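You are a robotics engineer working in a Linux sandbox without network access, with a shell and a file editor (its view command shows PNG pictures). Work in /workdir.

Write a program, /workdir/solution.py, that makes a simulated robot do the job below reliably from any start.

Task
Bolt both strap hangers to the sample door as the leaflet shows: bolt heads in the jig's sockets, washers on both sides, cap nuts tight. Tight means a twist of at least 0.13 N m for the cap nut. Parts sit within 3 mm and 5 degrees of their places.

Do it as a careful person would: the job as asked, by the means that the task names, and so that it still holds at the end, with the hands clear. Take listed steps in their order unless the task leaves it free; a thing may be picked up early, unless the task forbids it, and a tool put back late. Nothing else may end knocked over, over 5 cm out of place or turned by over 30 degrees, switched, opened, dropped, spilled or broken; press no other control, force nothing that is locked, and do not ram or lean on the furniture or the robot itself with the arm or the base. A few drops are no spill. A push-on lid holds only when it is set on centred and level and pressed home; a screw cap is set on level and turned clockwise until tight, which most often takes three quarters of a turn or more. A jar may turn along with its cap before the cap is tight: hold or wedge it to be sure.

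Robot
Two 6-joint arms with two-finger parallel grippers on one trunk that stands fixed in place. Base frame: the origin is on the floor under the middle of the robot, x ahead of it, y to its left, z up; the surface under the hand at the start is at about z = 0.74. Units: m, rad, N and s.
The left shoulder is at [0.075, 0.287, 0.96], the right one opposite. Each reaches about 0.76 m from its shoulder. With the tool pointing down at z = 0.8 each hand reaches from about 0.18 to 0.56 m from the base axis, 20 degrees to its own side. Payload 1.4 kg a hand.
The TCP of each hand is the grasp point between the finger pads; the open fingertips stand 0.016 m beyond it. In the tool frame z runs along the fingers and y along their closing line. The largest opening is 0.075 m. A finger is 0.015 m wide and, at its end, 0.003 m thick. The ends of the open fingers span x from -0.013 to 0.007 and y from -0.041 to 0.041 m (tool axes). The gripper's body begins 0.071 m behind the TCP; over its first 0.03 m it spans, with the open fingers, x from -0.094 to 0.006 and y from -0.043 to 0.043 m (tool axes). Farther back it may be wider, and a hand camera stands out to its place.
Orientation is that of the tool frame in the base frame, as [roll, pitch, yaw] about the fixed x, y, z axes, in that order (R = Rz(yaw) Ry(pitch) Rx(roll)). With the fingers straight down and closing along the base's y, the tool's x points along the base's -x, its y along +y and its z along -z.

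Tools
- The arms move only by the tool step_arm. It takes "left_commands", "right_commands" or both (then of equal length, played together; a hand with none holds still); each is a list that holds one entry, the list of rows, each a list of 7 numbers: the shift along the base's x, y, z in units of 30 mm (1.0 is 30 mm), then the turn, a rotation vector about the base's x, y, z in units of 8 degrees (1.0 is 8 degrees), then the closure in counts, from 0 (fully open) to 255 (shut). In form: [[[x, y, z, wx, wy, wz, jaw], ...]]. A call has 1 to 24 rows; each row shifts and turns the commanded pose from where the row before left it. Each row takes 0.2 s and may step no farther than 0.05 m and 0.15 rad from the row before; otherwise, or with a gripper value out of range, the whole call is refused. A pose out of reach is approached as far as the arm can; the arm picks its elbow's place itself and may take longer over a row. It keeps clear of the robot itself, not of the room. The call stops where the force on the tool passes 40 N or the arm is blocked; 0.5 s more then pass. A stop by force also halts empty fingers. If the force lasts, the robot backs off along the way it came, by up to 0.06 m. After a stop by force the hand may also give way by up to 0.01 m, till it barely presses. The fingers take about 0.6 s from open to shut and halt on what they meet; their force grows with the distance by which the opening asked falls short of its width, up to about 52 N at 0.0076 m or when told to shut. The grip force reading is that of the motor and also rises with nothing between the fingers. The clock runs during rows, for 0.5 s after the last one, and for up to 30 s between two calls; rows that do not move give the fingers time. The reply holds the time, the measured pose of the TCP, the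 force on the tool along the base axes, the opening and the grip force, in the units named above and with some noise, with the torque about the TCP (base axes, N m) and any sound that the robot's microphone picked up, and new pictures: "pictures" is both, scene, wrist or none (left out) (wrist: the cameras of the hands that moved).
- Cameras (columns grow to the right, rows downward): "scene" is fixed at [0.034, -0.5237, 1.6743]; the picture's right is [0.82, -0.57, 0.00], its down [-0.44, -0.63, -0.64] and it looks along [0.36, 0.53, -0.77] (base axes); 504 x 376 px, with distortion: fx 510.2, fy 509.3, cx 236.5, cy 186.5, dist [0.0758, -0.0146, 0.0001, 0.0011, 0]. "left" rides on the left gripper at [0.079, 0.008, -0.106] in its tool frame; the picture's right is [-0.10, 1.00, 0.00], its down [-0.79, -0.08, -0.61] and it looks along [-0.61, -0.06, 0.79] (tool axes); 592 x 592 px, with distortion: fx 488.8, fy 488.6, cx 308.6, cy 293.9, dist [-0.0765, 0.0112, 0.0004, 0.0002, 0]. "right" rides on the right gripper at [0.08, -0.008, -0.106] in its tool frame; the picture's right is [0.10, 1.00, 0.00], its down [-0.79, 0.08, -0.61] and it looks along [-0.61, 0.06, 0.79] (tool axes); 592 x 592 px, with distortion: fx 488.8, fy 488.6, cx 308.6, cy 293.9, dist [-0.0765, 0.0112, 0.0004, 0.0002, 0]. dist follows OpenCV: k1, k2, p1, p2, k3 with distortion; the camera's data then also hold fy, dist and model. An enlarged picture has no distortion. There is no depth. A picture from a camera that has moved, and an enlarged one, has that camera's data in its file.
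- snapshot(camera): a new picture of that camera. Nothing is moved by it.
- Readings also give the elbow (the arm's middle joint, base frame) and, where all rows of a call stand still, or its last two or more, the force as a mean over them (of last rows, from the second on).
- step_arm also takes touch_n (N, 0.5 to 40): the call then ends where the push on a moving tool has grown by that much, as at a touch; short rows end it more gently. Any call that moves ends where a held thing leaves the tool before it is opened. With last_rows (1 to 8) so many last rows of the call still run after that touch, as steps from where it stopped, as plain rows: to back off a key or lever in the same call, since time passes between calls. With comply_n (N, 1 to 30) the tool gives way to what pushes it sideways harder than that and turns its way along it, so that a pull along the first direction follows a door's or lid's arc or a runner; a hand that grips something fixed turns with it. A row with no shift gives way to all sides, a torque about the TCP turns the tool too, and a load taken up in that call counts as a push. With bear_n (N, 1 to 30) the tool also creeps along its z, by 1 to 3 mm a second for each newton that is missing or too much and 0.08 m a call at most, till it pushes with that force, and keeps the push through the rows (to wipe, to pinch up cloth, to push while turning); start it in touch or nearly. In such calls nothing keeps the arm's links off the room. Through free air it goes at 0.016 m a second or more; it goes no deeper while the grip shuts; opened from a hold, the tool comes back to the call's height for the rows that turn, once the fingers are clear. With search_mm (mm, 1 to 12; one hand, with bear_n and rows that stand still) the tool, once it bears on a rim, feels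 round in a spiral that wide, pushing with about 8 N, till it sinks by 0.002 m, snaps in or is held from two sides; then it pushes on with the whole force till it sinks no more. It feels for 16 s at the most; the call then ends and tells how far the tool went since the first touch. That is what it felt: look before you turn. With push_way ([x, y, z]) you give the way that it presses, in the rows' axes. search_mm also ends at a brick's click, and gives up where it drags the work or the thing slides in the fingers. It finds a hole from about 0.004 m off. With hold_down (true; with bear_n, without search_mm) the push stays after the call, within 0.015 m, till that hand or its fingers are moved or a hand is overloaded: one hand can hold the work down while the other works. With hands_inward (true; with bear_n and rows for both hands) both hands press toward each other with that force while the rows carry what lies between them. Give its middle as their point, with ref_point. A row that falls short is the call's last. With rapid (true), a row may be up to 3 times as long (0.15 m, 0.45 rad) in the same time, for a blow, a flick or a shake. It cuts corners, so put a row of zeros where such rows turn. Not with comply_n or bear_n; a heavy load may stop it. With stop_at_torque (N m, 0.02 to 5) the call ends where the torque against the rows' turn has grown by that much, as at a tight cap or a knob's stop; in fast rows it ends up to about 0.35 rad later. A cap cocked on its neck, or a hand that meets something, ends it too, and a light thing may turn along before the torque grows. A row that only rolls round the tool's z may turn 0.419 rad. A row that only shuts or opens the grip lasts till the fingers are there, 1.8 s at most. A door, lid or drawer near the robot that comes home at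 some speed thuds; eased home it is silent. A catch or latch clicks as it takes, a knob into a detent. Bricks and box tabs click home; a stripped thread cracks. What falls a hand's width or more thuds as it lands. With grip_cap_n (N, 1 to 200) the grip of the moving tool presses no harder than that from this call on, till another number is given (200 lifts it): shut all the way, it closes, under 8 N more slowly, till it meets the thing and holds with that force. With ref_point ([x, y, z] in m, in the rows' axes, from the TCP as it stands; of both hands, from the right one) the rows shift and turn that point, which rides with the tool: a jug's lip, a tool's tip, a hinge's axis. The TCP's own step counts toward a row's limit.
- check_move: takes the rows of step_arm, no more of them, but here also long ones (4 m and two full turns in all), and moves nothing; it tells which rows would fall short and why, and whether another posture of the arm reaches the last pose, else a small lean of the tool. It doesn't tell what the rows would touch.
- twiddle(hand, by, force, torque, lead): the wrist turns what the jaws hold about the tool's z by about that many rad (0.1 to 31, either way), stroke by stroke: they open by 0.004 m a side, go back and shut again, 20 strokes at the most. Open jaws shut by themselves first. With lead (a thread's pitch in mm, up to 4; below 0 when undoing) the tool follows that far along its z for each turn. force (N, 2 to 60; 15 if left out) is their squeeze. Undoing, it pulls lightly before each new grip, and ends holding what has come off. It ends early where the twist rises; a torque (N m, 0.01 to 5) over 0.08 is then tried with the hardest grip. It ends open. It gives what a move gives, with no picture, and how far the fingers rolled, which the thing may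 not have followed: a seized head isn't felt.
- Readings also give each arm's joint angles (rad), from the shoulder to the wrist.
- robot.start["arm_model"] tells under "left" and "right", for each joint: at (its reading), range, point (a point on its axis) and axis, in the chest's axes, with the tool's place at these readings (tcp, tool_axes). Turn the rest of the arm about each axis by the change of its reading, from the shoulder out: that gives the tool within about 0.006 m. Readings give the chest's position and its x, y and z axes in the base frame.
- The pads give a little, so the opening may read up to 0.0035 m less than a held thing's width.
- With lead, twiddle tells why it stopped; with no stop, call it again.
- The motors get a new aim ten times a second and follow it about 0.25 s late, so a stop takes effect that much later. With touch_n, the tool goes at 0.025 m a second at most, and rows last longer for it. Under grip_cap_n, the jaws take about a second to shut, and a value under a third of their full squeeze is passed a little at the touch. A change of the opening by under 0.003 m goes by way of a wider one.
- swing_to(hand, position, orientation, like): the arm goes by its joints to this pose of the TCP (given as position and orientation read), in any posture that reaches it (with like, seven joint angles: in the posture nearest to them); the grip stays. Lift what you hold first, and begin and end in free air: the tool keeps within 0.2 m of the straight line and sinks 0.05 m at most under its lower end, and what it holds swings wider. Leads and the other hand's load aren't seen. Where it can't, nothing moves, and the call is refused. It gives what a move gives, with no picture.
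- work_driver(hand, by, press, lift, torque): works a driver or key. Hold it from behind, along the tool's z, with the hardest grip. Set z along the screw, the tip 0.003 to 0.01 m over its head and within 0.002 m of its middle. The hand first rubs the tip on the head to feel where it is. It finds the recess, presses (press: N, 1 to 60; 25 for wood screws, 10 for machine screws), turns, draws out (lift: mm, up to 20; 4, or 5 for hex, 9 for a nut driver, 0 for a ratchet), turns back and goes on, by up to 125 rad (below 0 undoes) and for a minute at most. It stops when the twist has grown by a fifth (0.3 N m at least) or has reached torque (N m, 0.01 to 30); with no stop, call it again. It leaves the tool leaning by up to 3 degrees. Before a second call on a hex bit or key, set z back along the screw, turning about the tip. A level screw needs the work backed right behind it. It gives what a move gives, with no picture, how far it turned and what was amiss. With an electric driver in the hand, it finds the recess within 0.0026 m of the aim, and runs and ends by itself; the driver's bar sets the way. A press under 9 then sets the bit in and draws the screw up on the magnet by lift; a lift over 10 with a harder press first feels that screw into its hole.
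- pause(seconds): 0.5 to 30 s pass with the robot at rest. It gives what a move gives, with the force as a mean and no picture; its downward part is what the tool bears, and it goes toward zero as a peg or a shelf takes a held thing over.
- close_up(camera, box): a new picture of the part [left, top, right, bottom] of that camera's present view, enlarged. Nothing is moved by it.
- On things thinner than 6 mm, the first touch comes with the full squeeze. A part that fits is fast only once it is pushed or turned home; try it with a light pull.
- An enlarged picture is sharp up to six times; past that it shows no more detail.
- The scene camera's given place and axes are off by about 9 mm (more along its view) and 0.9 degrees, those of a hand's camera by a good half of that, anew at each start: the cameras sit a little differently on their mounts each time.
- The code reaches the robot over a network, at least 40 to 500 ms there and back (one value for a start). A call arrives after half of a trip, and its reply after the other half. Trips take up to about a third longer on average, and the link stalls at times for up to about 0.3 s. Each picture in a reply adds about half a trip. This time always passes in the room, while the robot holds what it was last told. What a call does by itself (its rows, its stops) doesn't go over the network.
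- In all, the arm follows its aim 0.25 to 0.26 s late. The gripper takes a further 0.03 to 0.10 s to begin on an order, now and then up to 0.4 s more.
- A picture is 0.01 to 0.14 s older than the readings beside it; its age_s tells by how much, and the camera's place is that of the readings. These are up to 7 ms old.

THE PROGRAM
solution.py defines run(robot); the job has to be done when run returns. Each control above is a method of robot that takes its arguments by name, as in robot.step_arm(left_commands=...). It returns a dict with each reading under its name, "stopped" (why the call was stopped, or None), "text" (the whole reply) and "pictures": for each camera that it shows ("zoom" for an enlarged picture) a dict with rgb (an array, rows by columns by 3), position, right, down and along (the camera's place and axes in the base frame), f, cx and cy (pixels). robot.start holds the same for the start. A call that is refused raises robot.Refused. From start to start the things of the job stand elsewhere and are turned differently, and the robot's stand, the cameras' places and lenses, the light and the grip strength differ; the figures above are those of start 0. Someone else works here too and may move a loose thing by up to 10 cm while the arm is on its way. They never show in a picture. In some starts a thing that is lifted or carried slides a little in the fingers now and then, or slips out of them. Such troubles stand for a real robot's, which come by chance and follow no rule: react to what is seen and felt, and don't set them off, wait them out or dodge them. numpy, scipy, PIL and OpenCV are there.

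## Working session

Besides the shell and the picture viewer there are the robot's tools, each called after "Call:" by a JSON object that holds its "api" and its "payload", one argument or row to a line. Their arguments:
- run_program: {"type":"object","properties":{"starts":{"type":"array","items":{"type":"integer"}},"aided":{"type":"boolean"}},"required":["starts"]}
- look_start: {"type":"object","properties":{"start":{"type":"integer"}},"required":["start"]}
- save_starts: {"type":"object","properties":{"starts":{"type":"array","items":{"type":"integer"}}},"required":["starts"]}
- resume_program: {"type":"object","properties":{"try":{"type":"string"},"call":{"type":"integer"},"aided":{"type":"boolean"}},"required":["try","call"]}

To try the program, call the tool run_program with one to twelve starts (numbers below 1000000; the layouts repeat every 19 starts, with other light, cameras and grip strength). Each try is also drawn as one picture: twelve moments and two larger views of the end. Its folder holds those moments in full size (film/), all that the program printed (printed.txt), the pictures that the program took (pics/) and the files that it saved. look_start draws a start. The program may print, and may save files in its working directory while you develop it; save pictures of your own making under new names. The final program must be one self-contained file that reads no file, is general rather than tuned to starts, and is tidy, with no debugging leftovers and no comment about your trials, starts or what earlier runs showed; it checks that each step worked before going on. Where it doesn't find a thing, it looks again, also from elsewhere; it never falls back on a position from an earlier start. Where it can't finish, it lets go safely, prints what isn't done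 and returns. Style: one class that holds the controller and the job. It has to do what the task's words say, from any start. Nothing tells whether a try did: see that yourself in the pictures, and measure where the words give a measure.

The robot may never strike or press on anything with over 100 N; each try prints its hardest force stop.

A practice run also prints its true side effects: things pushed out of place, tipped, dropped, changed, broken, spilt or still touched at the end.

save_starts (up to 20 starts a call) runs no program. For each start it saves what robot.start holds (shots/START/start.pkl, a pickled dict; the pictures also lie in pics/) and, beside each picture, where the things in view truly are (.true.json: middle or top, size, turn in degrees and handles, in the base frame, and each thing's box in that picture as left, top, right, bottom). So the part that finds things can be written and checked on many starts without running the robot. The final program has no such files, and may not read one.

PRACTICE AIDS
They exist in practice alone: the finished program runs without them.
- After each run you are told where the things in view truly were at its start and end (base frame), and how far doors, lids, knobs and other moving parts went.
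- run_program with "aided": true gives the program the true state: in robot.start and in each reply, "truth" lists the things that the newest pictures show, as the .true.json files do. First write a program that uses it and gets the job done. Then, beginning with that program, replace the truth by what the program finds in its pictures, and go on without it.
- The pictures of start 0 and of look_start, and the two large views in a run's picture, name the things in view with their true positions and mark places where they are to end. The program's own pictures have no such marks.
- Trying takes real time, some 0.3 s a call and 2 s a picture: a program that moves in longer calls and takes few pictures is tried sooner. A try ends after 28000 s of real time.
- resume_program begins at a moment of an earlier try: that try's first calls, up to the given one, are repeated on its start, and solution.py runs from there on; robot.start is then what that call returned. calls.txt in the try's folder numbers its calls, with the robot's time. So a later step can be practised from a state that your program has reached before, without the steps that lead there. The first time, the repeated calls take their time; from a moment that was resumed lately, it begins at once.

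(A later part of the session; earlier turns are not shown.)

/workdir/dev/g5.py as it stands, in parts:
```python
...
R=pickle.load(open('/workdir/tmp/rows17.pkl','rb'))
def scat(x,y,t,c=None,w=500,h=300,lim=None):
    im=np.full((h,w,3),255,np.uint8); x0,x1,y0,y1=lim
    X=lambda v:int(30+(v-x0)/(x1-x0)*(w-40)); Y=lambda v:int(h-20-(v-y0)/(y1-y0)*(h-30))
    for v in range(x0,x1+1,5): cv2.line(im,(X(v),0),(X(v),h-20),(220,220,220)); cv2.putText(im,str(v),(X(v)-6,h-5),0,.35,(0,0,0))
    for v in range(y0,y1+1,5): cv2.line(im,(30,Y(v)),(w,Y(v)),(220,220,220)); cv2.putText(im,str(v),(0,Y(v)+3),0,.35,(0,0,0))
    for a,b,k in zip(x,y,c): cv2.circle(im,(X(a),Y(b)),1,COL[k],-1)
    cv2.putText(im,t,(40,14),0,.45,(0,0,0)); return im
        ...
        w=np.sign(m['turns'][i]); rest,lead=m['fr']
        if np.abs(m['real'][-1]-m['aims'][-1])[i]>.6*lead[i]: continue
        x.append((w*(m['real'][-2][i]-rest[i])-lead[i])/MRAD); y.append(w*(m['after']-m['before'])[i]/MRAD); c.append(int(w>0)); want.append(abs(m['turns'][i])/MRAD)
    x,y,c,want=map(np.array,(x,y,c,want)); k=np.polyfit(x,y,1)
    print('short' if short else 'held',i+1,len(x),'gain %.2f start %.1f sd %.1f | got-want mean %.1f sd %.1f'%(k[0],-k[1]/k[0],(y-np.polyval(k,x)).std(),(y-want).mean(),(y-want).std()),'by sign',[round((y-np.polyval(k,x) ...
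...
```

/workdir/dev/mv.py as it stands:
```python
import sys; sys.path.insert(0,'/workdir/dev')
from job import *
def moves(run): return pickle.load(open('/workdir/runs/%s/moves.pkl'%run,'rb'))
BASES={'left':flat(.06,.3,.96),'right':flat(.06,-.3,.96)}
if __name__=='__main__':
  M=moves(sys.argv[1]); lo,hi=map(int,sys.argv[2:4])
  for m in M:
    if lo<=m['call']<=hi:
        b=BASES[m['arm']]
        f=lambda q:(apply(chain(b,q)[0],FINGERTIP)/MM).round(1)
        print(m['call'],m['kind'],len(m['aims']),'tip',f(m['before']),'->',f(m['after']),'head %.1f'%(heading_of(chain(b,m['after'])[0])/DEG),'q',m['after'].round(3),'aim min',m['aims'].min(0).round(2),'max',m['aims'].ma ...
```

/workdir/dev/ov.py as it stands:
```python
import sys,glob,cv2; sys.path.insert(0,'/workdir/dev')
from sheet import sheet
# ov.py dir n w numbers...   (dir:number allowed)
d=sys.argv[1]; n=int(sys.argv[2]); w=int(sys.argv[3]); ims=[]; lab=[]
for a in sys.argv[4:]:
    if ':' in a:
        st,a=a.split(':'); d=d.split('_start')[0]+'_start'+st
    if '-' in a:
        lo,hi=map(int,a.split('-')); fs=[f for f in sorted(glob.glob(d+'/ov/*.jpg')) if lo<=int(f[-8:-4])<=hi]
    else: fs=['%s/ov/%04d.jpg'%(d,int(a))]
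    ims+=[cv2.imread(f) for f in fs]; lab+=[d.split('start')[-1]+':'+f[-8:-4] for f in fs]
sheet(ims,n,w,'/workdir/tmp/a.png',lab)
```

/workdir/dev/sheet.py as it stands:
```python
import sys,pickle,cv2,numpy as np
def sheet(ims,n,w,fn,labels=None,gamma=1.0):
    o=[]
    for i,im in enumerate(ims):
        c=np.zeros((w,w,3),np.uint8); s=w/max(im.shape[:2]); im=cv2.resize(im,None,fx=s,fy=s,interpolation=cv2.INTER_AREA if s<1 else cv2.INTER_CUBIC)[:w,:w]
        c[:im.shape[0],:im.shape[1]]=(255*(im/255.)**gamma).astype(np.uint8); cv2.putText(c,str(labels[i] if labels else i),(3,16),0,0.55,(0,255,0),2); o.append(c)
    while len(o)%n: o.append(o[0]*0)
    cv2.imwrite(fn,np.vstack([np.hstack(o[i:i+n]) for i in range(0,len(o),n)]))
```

View /workdir/tmp/a.png

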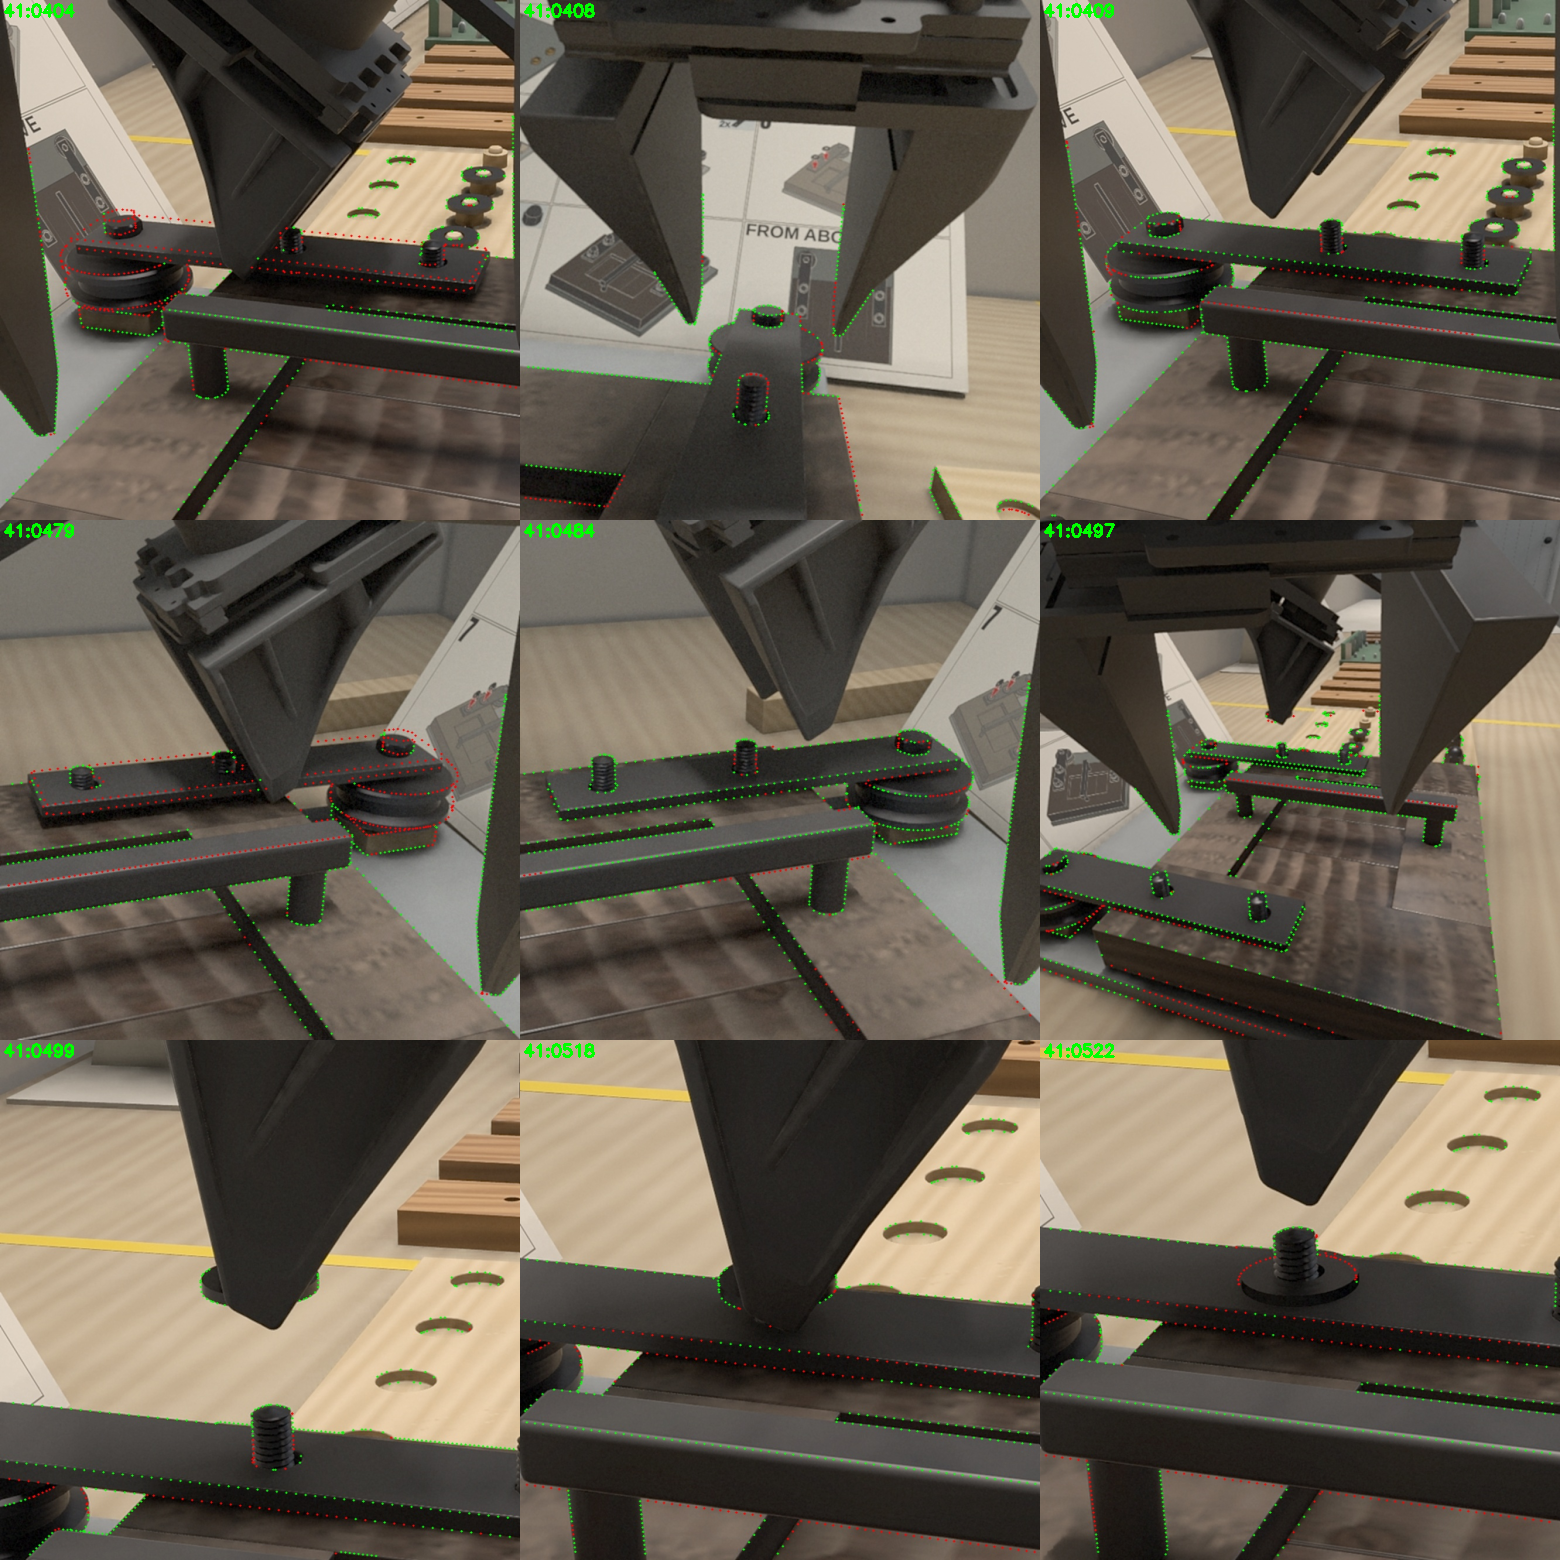

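```bash
cd /workdir/dev && sed -i "s/    x,y,c,want=map(np.array,(x,y,c,want)); k=/    if len(x)<5: continue\n    x,y,c,want=map(np.array,(x,y,c,want)); k=/; s/if np.abs(m\['real'\]\[-1\]-m\['aims'\]\[-1\])\[i\]>.6\*lead\[i\]: continue/if (np.abs(m['real'][-1]-m['aims'][-1])>.6*lead).any(): continue/; s/w=500,h=300/w=400,h=240/" g5.py && python g5.py 2>&1 | sed 's/np.float64//g'
```

```text
short 1 10 gain -0.03 start 95.7 sd 2.7 | got-want mean -4.3 sd 3.6 by sign [(-1.2), (1.7)]
short 2 368 gain 0.09 start -5.5 sd 3.3 | got-want mean -2.4 sd 3.6 by sign [(-0.2), (0.6)]
short 4 458 gain 0.06 start -61.0 sd 4.5 | got-want mean -0.5 sd 4.4 by sign [(0.8), (-0.8)]
short 5 342 gain 0.02 start -167.8 sd 2.9 | got-want mean -0.7 sd 2.8 by sign [(-0.3), (0.3)]
short 6 430 gain 0.02 start -128.9 sd 2.8 | got-want mean -1.0 sd 2.9 by sign [(0.3), (-0.2)]
held 2 221 gain -0.16 start 44.5 sd 3.7 | got-want mean -21.6 sd 10.1 by sign [(-0.1), (11.2)]
held 3 12 gain 1.47 start 20.9 sd 8.0 | got-want mean -4.9 sd 10.1 by sign [(-0.8), (2.4)]
held 4 316 gain 0.08 start -13.1 sd 10.2 | got-want mean -14.4 sd 9.9 by sign [(0.8), (-1.4)]
held 5 90 gain -0.36 start 34.2 sd 4.0 | got-want mean -13.8 sd 10.3 by sign [(-0.3), (0.1)]
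held 6 215 gain 0.02 start -537.7 sd 7.0 | got-want mean -7.8 sd 11.1 by sign [(0.0), (-0.0)]
follow j1 [((-0.3), (1.6)), ((0.1), (2.0))]
follow j2 [((1.0), (9.4)), ((-1.3), (59.5))]
follow j3 [((-0.9), (7.1)), ((1.1), (6.6))]
follow j4 [((0.3), (5.9)), ((1.3), (66.6))]
follow j5 [((1.5), (3.2)), ((-0.0), (3.5))]
follow j6 [((2.1), (3.6)), ((0.7), (3.9))]
```

```bash
cd /workdir/dev && sed -i "s/^def scat/R=[m for m in R if m['call']<{38:970,39:975,41:1040,42:820}.get(m['start'],9999) and not (m['start']==49 and 520<m['call']<650)]\ndef scat/" g5.py && python g5.py 2>&1 | sed 's/np.float64//g'
```

```text
/workdir/dev/g5.py:23: RuntimeWarning: Mean of empty slice.
  print('short' if short else 'held',i+1,len(x),'gain %.2f start %.1f sd %.1f | got-want mean %.1f sd %.1f'%(k[0],-k[1]/k[0],(y-np.polyval(k,x)).std(),(y-want).mean(),(y-want).std()),'by sign',[round((y-np.polyval(k,x))[c==s].mean(),1) for s in (0,1)])
numpy/_core/_methods.py:144: RuntimeWarning: invalid value encountered in scalar divide
  ret = ret.dtype.type(ret / rcount)
short 1 5 gain 0.85 start 11.7 sd 1.1 | got-want mean -1.1 sd 2.1 by sign [(-1.1), (0.3)]
short 2 267 gain 0.24 start 11.4 sd 3.1 | got-want mean -2.1 sd 3.3 by sign [(-0.3), (0.7)]
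short 4 368 gain 0.46 start 2.0 sd 3.5 | got-want mean 0.1 sd 3.8 by sign [(-0.4), (0.4)]
short 5 238 gain 0.32 start 2.7 sd 2.1 | got-want mean 0.1 sd 2.0 by sign [(-0.2), (0.2)]
short 6 259 gain 0.38 start 3.3 sd 1.8 | got-want mean 0.2 sd 2.0 by sign [(0.2), (-0.2)]
held 2 11 gain 0.81 start -2.7 sd 3.5 | got-want mean 0.8 sd 3.9 by sign [(-0.0), (nan)]
held 4 42 gain 0.89 start -5.0 sd 4.0 | got-want mean 3.3 sd 5.3 by sign [(-0.4), (1.0)]
held 5 23 gain 0.73 start -3.8 sd 1.7 | got-want mean -0.5 sd 1.8 by sign [(-0.2), (0.1)]
held 6 90 gain 0.83 start -2.7 sd 2.0 | got-want mean -0.3 sd 2.2 by sign [(0.0), (-0.0)]
follow j1 [((-0.3), (1.5)), ((0.1), (1.9))]
follow j2 [((0.8), (6.6)), ((-1.1), (4.9))]
follow j3 [((-0.7), (6.8)), ((1.0), (6.5))]
follow j4 [((0.3), (5.1)), ((1.1), (5.6))]
follow j5 [((1.4), (3.0)), ((0.1), (3.2))]
follow j6 [((1.9), (3.7)), ((1.0), (3.7))]
```

View /workdir/tmp/a.png

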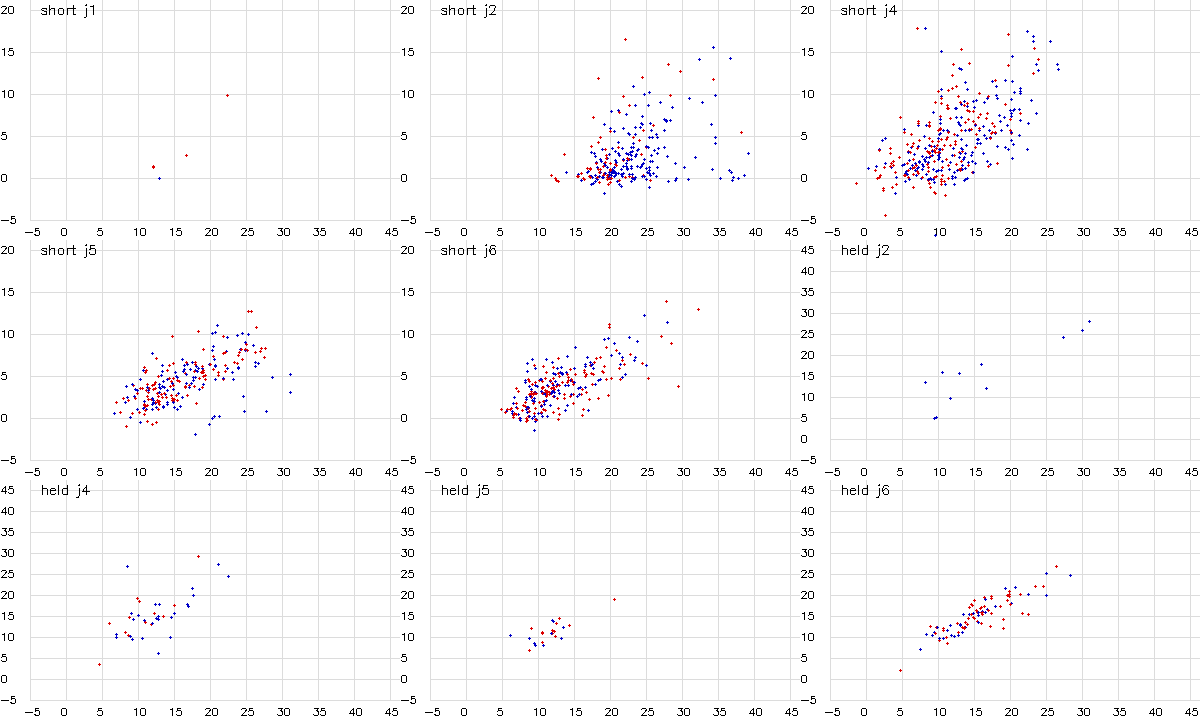

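```bash
cd /workdir && cat > dev/lg.sh <<'P'
#!/bin/bash
# lg.sh run lo hi
awk -v a=$2 -v b=$3 '$1>=a && $1<=b' /workdir/runs/$1/log.txt | sed 's/np.float64//g; s/np.True_/T/g; s/np.False_/F/g; s/\(\.[0-9][0-9]\)[0-9]\{5,\}/\1/g; s/  */ /g; s/miss mrad \[[^]]*\]//' | cut -c1-${4:-150}
P
chmod +x dev/lg.sh; dev/lg.sh 017_start43 473 492; echo; dev/lg.sh 017_start40 606 640 | grep -v pulse; echo; dev/lg.sh 017_start42 425 440| grep -v pulse; echo;  dev/lg.sh 017_start42 606 630| grep -v pulse
```

```text
473 691s LAID [ 2.28 -5.84 0.11 0.06 0.06 5.87]
473 691s PICK left hanger [513.1 303.25 762. ] 66 30
473 691s pic 473 left f489 finger:0.76 table:0.68 hanger:0.79[-5.9,-0.2,-0.4] hanger:0.81[-23.5,,4.7,,4.7] hanger:0.78[,-1.2,-12.5,-13.8] hanger:0.41(
474 698s move left 19  mm [-2.11 0.26 -2.09]
475 698s pic 475 left f489 finger:0.88 table:0.00(no) hanger:0.77[-0.1,0.5,1.8]
476 700s move left 5  mm [-1.15 0.34 -3.12]
477 700s trim 0 [ 0.5 0.9 1.8 0.1 -0.2 -0.1] -> [ 0.5 0.9 1.8 0.1 -0.2 -0.1]
477 700s pic 477 left f489 finger:0.87 table:0.00(no) hanger:0.78[0.4,0.4,1.,]
478 702s lower [ 0.3 7.9 1.8 0.5 -1.9 -1.2] gap 48.6 grip 0.1
478 702s lower 5.2 got 3.9
478 702s trim 0 [-0.4 0.5 -1.2 -0. 0.1 -0.2] -> [-0.4 0.5 -1.2 -0. 0.1 -0.2]
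479 704s set_jaws [-1. -0. -1.9 3.3 -0.1 1.5] gap 31.7 grip 50.2
480 704s pic 480 left f489 finger:0.87 table:0.00(no) hanger:0.75[-0.3,-0.,-0.1]
481 706s move left 8  mm [-0.55 0.3 -1.67]
482 706s SETBACK a hanger does not show in the hand
482 706s pic 482 left f489 finger:0.86 table:0.00(no) hanger:0.04(no) hanger:0.03(no) hanger:0.13(no) hanger:0.17(no)
483 710s move left 11  mm [-0.51 -0.07 -1.46]
484 710s swing left [-15.06 -6.75 -27.23 -37.2 88.93 -12.97] None
485 712s set_jaws [ 1.5 0.1 -5.3 -0.1 0.7 2.3] gap 61.6 grip 0.2
486 712s swing right [ 0.62 0.22 0.07 -0.7 -0.55 -0.86] None
488 720s move left 31  mm [ 1.58 -0.48 0.35]
489 724s move right 17  mm [0.1 0.52 0.79]
490 724s pic 490 right f489 finger:0.88 table:0.78
491 724s pic 491 left f489 finger:0.79 table:0.72 hanger:0.07(no) hanger:0.07(no) hanger:0.14(no) hanger:0.28(no)
492 724s SETBACK a hanger does not show in the hand
492 724s pic 492 right f1015 finger:0.85 table:0.82 hanger:0.15(no)

613 967s trim 10 [-1.8 1.3 -4.2 -3.5 -2.4 0.2] -> [-1.5 2.8 -6.4 -3.8 -3. 0.3]
614 969s lower [ -0.2 34.2 -23.3 11.1 -0.3 0. ] gap 40.6 grip 0.1
614 969s lower 13.4 got 12.9
618 976s trim 4 [-1.7 2.9 -0.5 -4.2 -3.3 0.3] -> [-3.2 4.9 -6.7 -4. -2.9 0.2]
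619 978s set_jaws [ 0.5 1.8 -36.5 15.9 0.4 0.2] gap 19.7 grip 0.0
619 978s SETBACK a washer is not in the hand
620 979s set_jaws [ 0.4 -0.1 -29.2 11.5 -0.4 0.1] gap 36.0 grip 0.1
621 982s move left 11  mm [-0.64 0.22 -8.04]
622 982s swing left [ -0.54 1.88 -11.43 19.93 8.75 -5.34] None
623 984s set_jaws [ 0.3 -3.3 5. -2.4 -0.2 -0.5] gap 54.8 grip 0.0
624 984s swing right [-1.66 0.48 -1.59 1.12 4.65 0.86] None
625 991s move left 23  mm [-1.65 0.18 0.79]
626 993s move right 8  mm [ 0.32 -0.47 1.11]
627 993s PICK left washer [ 393.83 -190.47 752.55] -56 33
627 993s pic 627 right f489 finger:0.86 table:0.83 washer:0.91[-0.6,-1.6,-2.5] washer:0.52[,0.7,-0.8,-1.1] washer:0.29(no) washer:0.87(no) washer:0.89
628 998s move right 8  mm [ 0.37 0.51 -0.86]
629 1004s move left 24  mm [-0.03 1.54 -2.18]
630 1004s pic 630 left f638 finger:0.82 table:0.78 washer:0.89[-5.9,7.6,-3.5]
631 1006s move left 5  mm [ 0.39 0.92 -2.31]
632 1006s pic 632 left f1112 finger:0.84 table:0.90 washer:0.87[,0.1,0.2,-0.3]
634 1008s trim 2 [-1. -1.2 2. -0.3 -0.1 -0. ] -> [ 0.6 -0.9 0.5 -0.2 -0.8 -0. ]
635 1008s pic 635 left f1120 finger:0.85 table:0.90 washer:0.88[,0.,,0.2,-0.1]
637 1011s trim 2 [ 1. -0.8 0.8 -0.3 -0.8 -0. ] -> [-0.3 1. -0.2 0.1 -0.4 0.1]
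638 1011s pic 638 left f1104 finger:0.84 table:0.91 washer:0.87[-0.1,0.,-0.1]
639 1013s trim 1 [-0.9 0.7 -0.2 0.1 -0.4 0.1] -> [-0.5 0.1 -0.2 -0.1 -0.4 0.1]
640 1015s lower [-1.4 13.1 -0.5 -0.4 -0.7 -0.3] gap 41.2 grip 0.2
640 1015s lower 9.2 got 7.2

425 756s trim 0 [-1.5 1.5 -1.1 0.1 -0.3 -0. ] -> [-1.5 1.5 -1.1 0.1 -0.3 -0. ]
425 756s pic 425 left f489 finger:0.82 table:0.00(no) hanger:0.80[-0.,-0.3,-0.6]
426 756s pic 426 left f489 finger:0.83 table:0.00(no) hanger:0.81[,0.,,0.,-0.2]
427 760s move left 8  mm [ 2.04 -1.87 3.17]
428 760s pic 428 left f489 finger:0.84 table:0.00(no) hanger:0.30(no)
431 766s trim 3 [-2.1 1.6 -3.3 0.2 -0.2 0.1] -> [-1.4 -0.5 -0.2 0. -1.7 -0.5]
432 768s set_jaws [ 0.3 -1.6 -9.8 4.4 2.4 -1.4] gap 4.6 grip 53.5
433 768s pic 433 left f489 
435 768s TEXT follow 29 [ 204.82 -369.58 1029.7 -463.59 679.24 310.86] clock: 771.6 | left_position: [0.7664, 0.404, 0.8424] | left_orientation: [-1.7
435 768s SETBACK the left arm was stopped: stopped in row 10 (left hand): the held thing left the tool; the commanded pose is now the measured one
436 773s set_jaws [ 1. -0.3 -2.6 15.3 -0.2 -0.6] gap 16.0 grip 0.0
437 776s move left 11  mm [ -1.41 -0.95 -20.31]
438 776s swing left [ -1.81 -1.23 -20.79 -8.5 40.93 2.02] None
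439 779s set_jaws [ 0.3 -0.4 -0.1 -1.4 0.5 1.5] gap 61.7 grip 0.0
440 779s swing right [-0.83 0.01 -1.17 0.3 4.58 -1.38] None

606 1068s move right 6  mm [-0.7 1.78 2.01]
607 1068s RESULT washer [(59.31), False] [-0.05 -0.04 0. 0. -0.01 0.99]
607 1068s PICK left washer [332.49 25.46 740.67] -45 27
607 1068s pic 607 right f1048 finger:0.72 table:0.63 washer:0.87[,0.,-0.,-0.]
608 1074s move right 20  mm [-2.82 -0.27 -1.22]
609 1078s move left 18  mm [ 0.73 -0.28 -0.9 ]
610 1078s SETBACK a washer is not where it was
610 1078s pic 610 left f683 finger:0.84 table:0.60 washer:0.00(no)
611 1081s set_jaws [-0.6 -0.7 -0.5 0.4 -0.5 0.3] gap 57.1 grip 0.2
612 1084s move left 11  mm [ 0.06 0.8 -0.52]
613 1084s swing left [-1.17 1.79 -2.34 7.24 7.19 -0.71] None
614 1086s set_jaws [-2.9 0.1 -3.7 0.6 -0.5 0.1] gap 55.3 grip 0.0
615 1086s swing right [-0.12 -0.38 -0.26 0.96 1.57 -1.26] None
616 1091s move left 14  mm [ 0.03 -1.05 0.63]
617 1094s move right 13  mm [0.72 0.74 1.76]
618 1094s PICK left washer [347.47 113.15 739.53] -33 27
618 1094s pic 618 right f489 finger:0.90 table:0.80 washer:0.86[-0.2,-0.5,0.1] washer:0.23(no) washer:0.34(no)
619 1100s move right 13  mm [ 0.73 -0.37 0.98]
620 1104s move left 16  mm [-1.02 -0.26 0.93]
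621 1104s pic 621 left f692 finger:0.82 table:0.59 washer:0.90[-0.4,1.5,0.1]
622 1107s move left 5  mm [-2.26 0.04 -0.52]
623 1107s pic 623 left f1182 finger:0.82 table:0.54 washer:0.80[0.5,0.4,0.1]
625 1110s trim 2 [ 1.2 -0.3 -0.3 -0.2 -0.1 0.1] -> [ 0.7 0.1 -0.2 -0.2 0.1 0. ]
626 1110s trim 0 [ 0.3 -0.4 -0.4 -0.2 0.1 -0.1] -> [ 0.3 -0.4 -0.4 -0.2 0.1 -0.1]
626 1110s pic 626 left f1174 finger:0.81 table:0.46 washer:0.80[-0.2,0.,,0.3]
627 1113s lower [-0.5 22.8 0.4 -0.8 -0.1 0.2] gap 41.2 grip 0.0
628 1115s lower [ 0.1 -0.2 -0.3 0.6 0. 0.1] gap 41.2 grip 0.2
629 1116s lower [-0.2 0.3 -0.6 0.3 -0. -0.2] gap 41.2 grip 0.0
629 1116s lower 9.4 got 7.4
630 1118s set_jaws [ 0.2 -0.1 -0.1 0.2 2.7 0.2] gap 22.3 grip 16.1
```

```bash
cd /workdir && python dev/ov.py runs/017_start43 4 400 477 480 482 492 42:426 428 433 41:413 $(ls runs/017_start41/ov/*.jpg | sed 's/.*\///; s/.jpg//' | awk '$1>419 && $1<431' | head -4 | tr '\n' ' '); dev/lg.sh 017_start40 590 607 130; dev/lg.sh 017_start42 440 464 | grep -E "FETCH|pic|jaws"; grep FETCH runs/017_start4[12]/log.txt
```

```text
590 937s pulse [ 0. 0. 0. 5.7 0. -5.4] -> [ 0.6 1.5 -5.1 7.4 -1.8 -2.9]
591 938s pulse [ 0. 0. 0. 3.2 0. -4.1] -> [-0.7 -0.2 -0.5 1.1 0.7 -1.5]
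591 938s trim 10 [-2.8 1. 0.6 -0.5 -0. -0.2] -> [-0.8 0.9 -1.4 -2.2 -1.5 0. ]
592 938s pic 592 left f1108 finger:0.84 table:0.91 washer:0.87[,0.,-0.,-0.]
593 940s pulse [0. 0. 0. 1.6 4.9 0. ] -> [ 0.3 0.3 -4.7 2.9 4.8 -0.6]
594 941s pulse [ 0. 2.3 0. 2.8 0. -2.2] -> [ -0.8 4.9 -21.6 10. 0.7 -1.6]
595 943s pulse [ 0. 0. 14.2 0. 0. 2.8] -> [ 0.2 1. -19.9 13.4 -0.1 3. ]
596 944s pulse [ 0. 5.5 19.5 0. 0. 2.8] -> [-0.8 9.6 -0.7 8.2 0.7 2. ]
597 946s pulse [ 0. 0. 10.8 0. -1.2 0. ] -> [ -1.1 0.8 -11.3 10.4 -2.9 -0.7]
598 948s pulse [ 0. 0. 19.6 -8. 0. 2.1] -> [ 1.5 -0. -2.1 4. 1.3 2.5]
599 950s pulse [0. 9.9 0. 6.7 0. 0. ] -> [ 0.6 22.3 -21.3 15. -0.7 -0.8]
600 951s pulse [ 0. -2.7 0. 10. 0. 1.5] -> [ 1.3 0.1 -32.8 32.4 1.2 2.6]
601 953s pulse [ 0. 0. 24.1 -13.9 0. 0. ] -> [-0.6 -0. -0.5 -6.1 -0.8 -0.5]
602 955s pulse [ 0. 0. 25.1 -8.4 0. 0. ] -> [-3.2 -0.1 17.4 -5.4 -0.7 0.6]
602 955s trim 10 [-1.2 0.3 -1.4 -2.2 -1.5 -0.1] -> [-1. 1.8 -4.1 -3.5 -2.4 0.3]
603 955s pic 603 left f1112 finger:0.85 table:0.91 washer:0.86[-0.1,-0.1,-0.1]
604 956s pulse [ 0. 4.3 0. 2.6 3.5 -4.8] -> [ 0.1 8.5 -7.4 8.2 0.9 -6. ]
605 958s pulse [0. 0. 0. 0. 3.2 0. ] -> [ 0.5 -0.1 -1. 0.1 3.9 0.4]
606 958s pulse [0. 0. 0. 1.4 0. 0. ] -> [-0.4 -0.3 -7.4 8.7 -0.1 -0.3]
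607 960s pulse [0. 3. 0. 0. 0. 0.] -> [ 1.7 3.5 -5.7 -0.4 -0. -0.2]
443 787s FETCH [820.87 363.79 762.73] 29 28 -1.0 0.84
443 787s pic 443 left f489 finger:0.79 table:0.68 hanger:0.82[-16.8,,6.5,,5.8] hanger:0.65[-20.8,,4.4,13.8] hanger:0.31(no) hanger:0.66[-22.7,11.8,10.
446 799s pic 446 left f489 finger:0.87 table:0.00(no) hanger:0.81[-0.,,0.2,2.9]
448 802s pic 448 left f489 finger:0.83 table:0.00(no) hanger:0.78[,0.3,-1.,-1.2]
449 802s pic 449 left f489 finger:0.83 table:0.00(no) hanger:0.78[,0.1,-0.,-0.1]
451 806s pic 451 left f489 finger:0.86 table:0.00(no) hanger:0.81[-0.5,-0.6,-1.,]
452 809s set_jaws [ 0.1 -3.3 -0.5 -23.8 -0.1 -0.9] gap 4.8 grip 54.1
453 809s pic 453 left f489 
456 818s pic 456 left f489 
458 822s set_jaws [-0.5 1.9 1.6 20.3 -5.4 1.1] gap 14.6 grip 1.8
460 824s pic 460 left f489 
464 834s pic 464 left f489 finger:0.78 table:0.67 hanger:0.85[-5.8,-0.1,-0.2] hanger:0.85[-16.6,10.7,11.5] hanger:0.17(no) hanger:0.72[-1.1,4.1,4.7] h
runs/017_start41/log.txt:322 538s FETCH [683.24 348.51 761.89] 7 9 -5.0 1.7056554070928414
runs/017_start41/log.txt:409 703s FETCH [767.98 357.93 761.93] 7 8 -5.0 1.1395213502964052
runs/017_start41/log.txt:420 734s FETCH [789.02 309.64 761.81] 8 8 -5.0 1.045984955006616
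runs/017_start42/log.txt:318 556s FETCH [706.28 337.31 761.93] 11 11 -5.0 1.603560055692259
runs/017_start42/log.txt:419 737s FETCH [790.08 353.88 761.79] 12 12 -5.0 0.9539789825530737
runs/017_start42/log.txt:443 787s FETCH [820.87 363.79 762.73] 29 28 -1.0 0.8408084316538679
```

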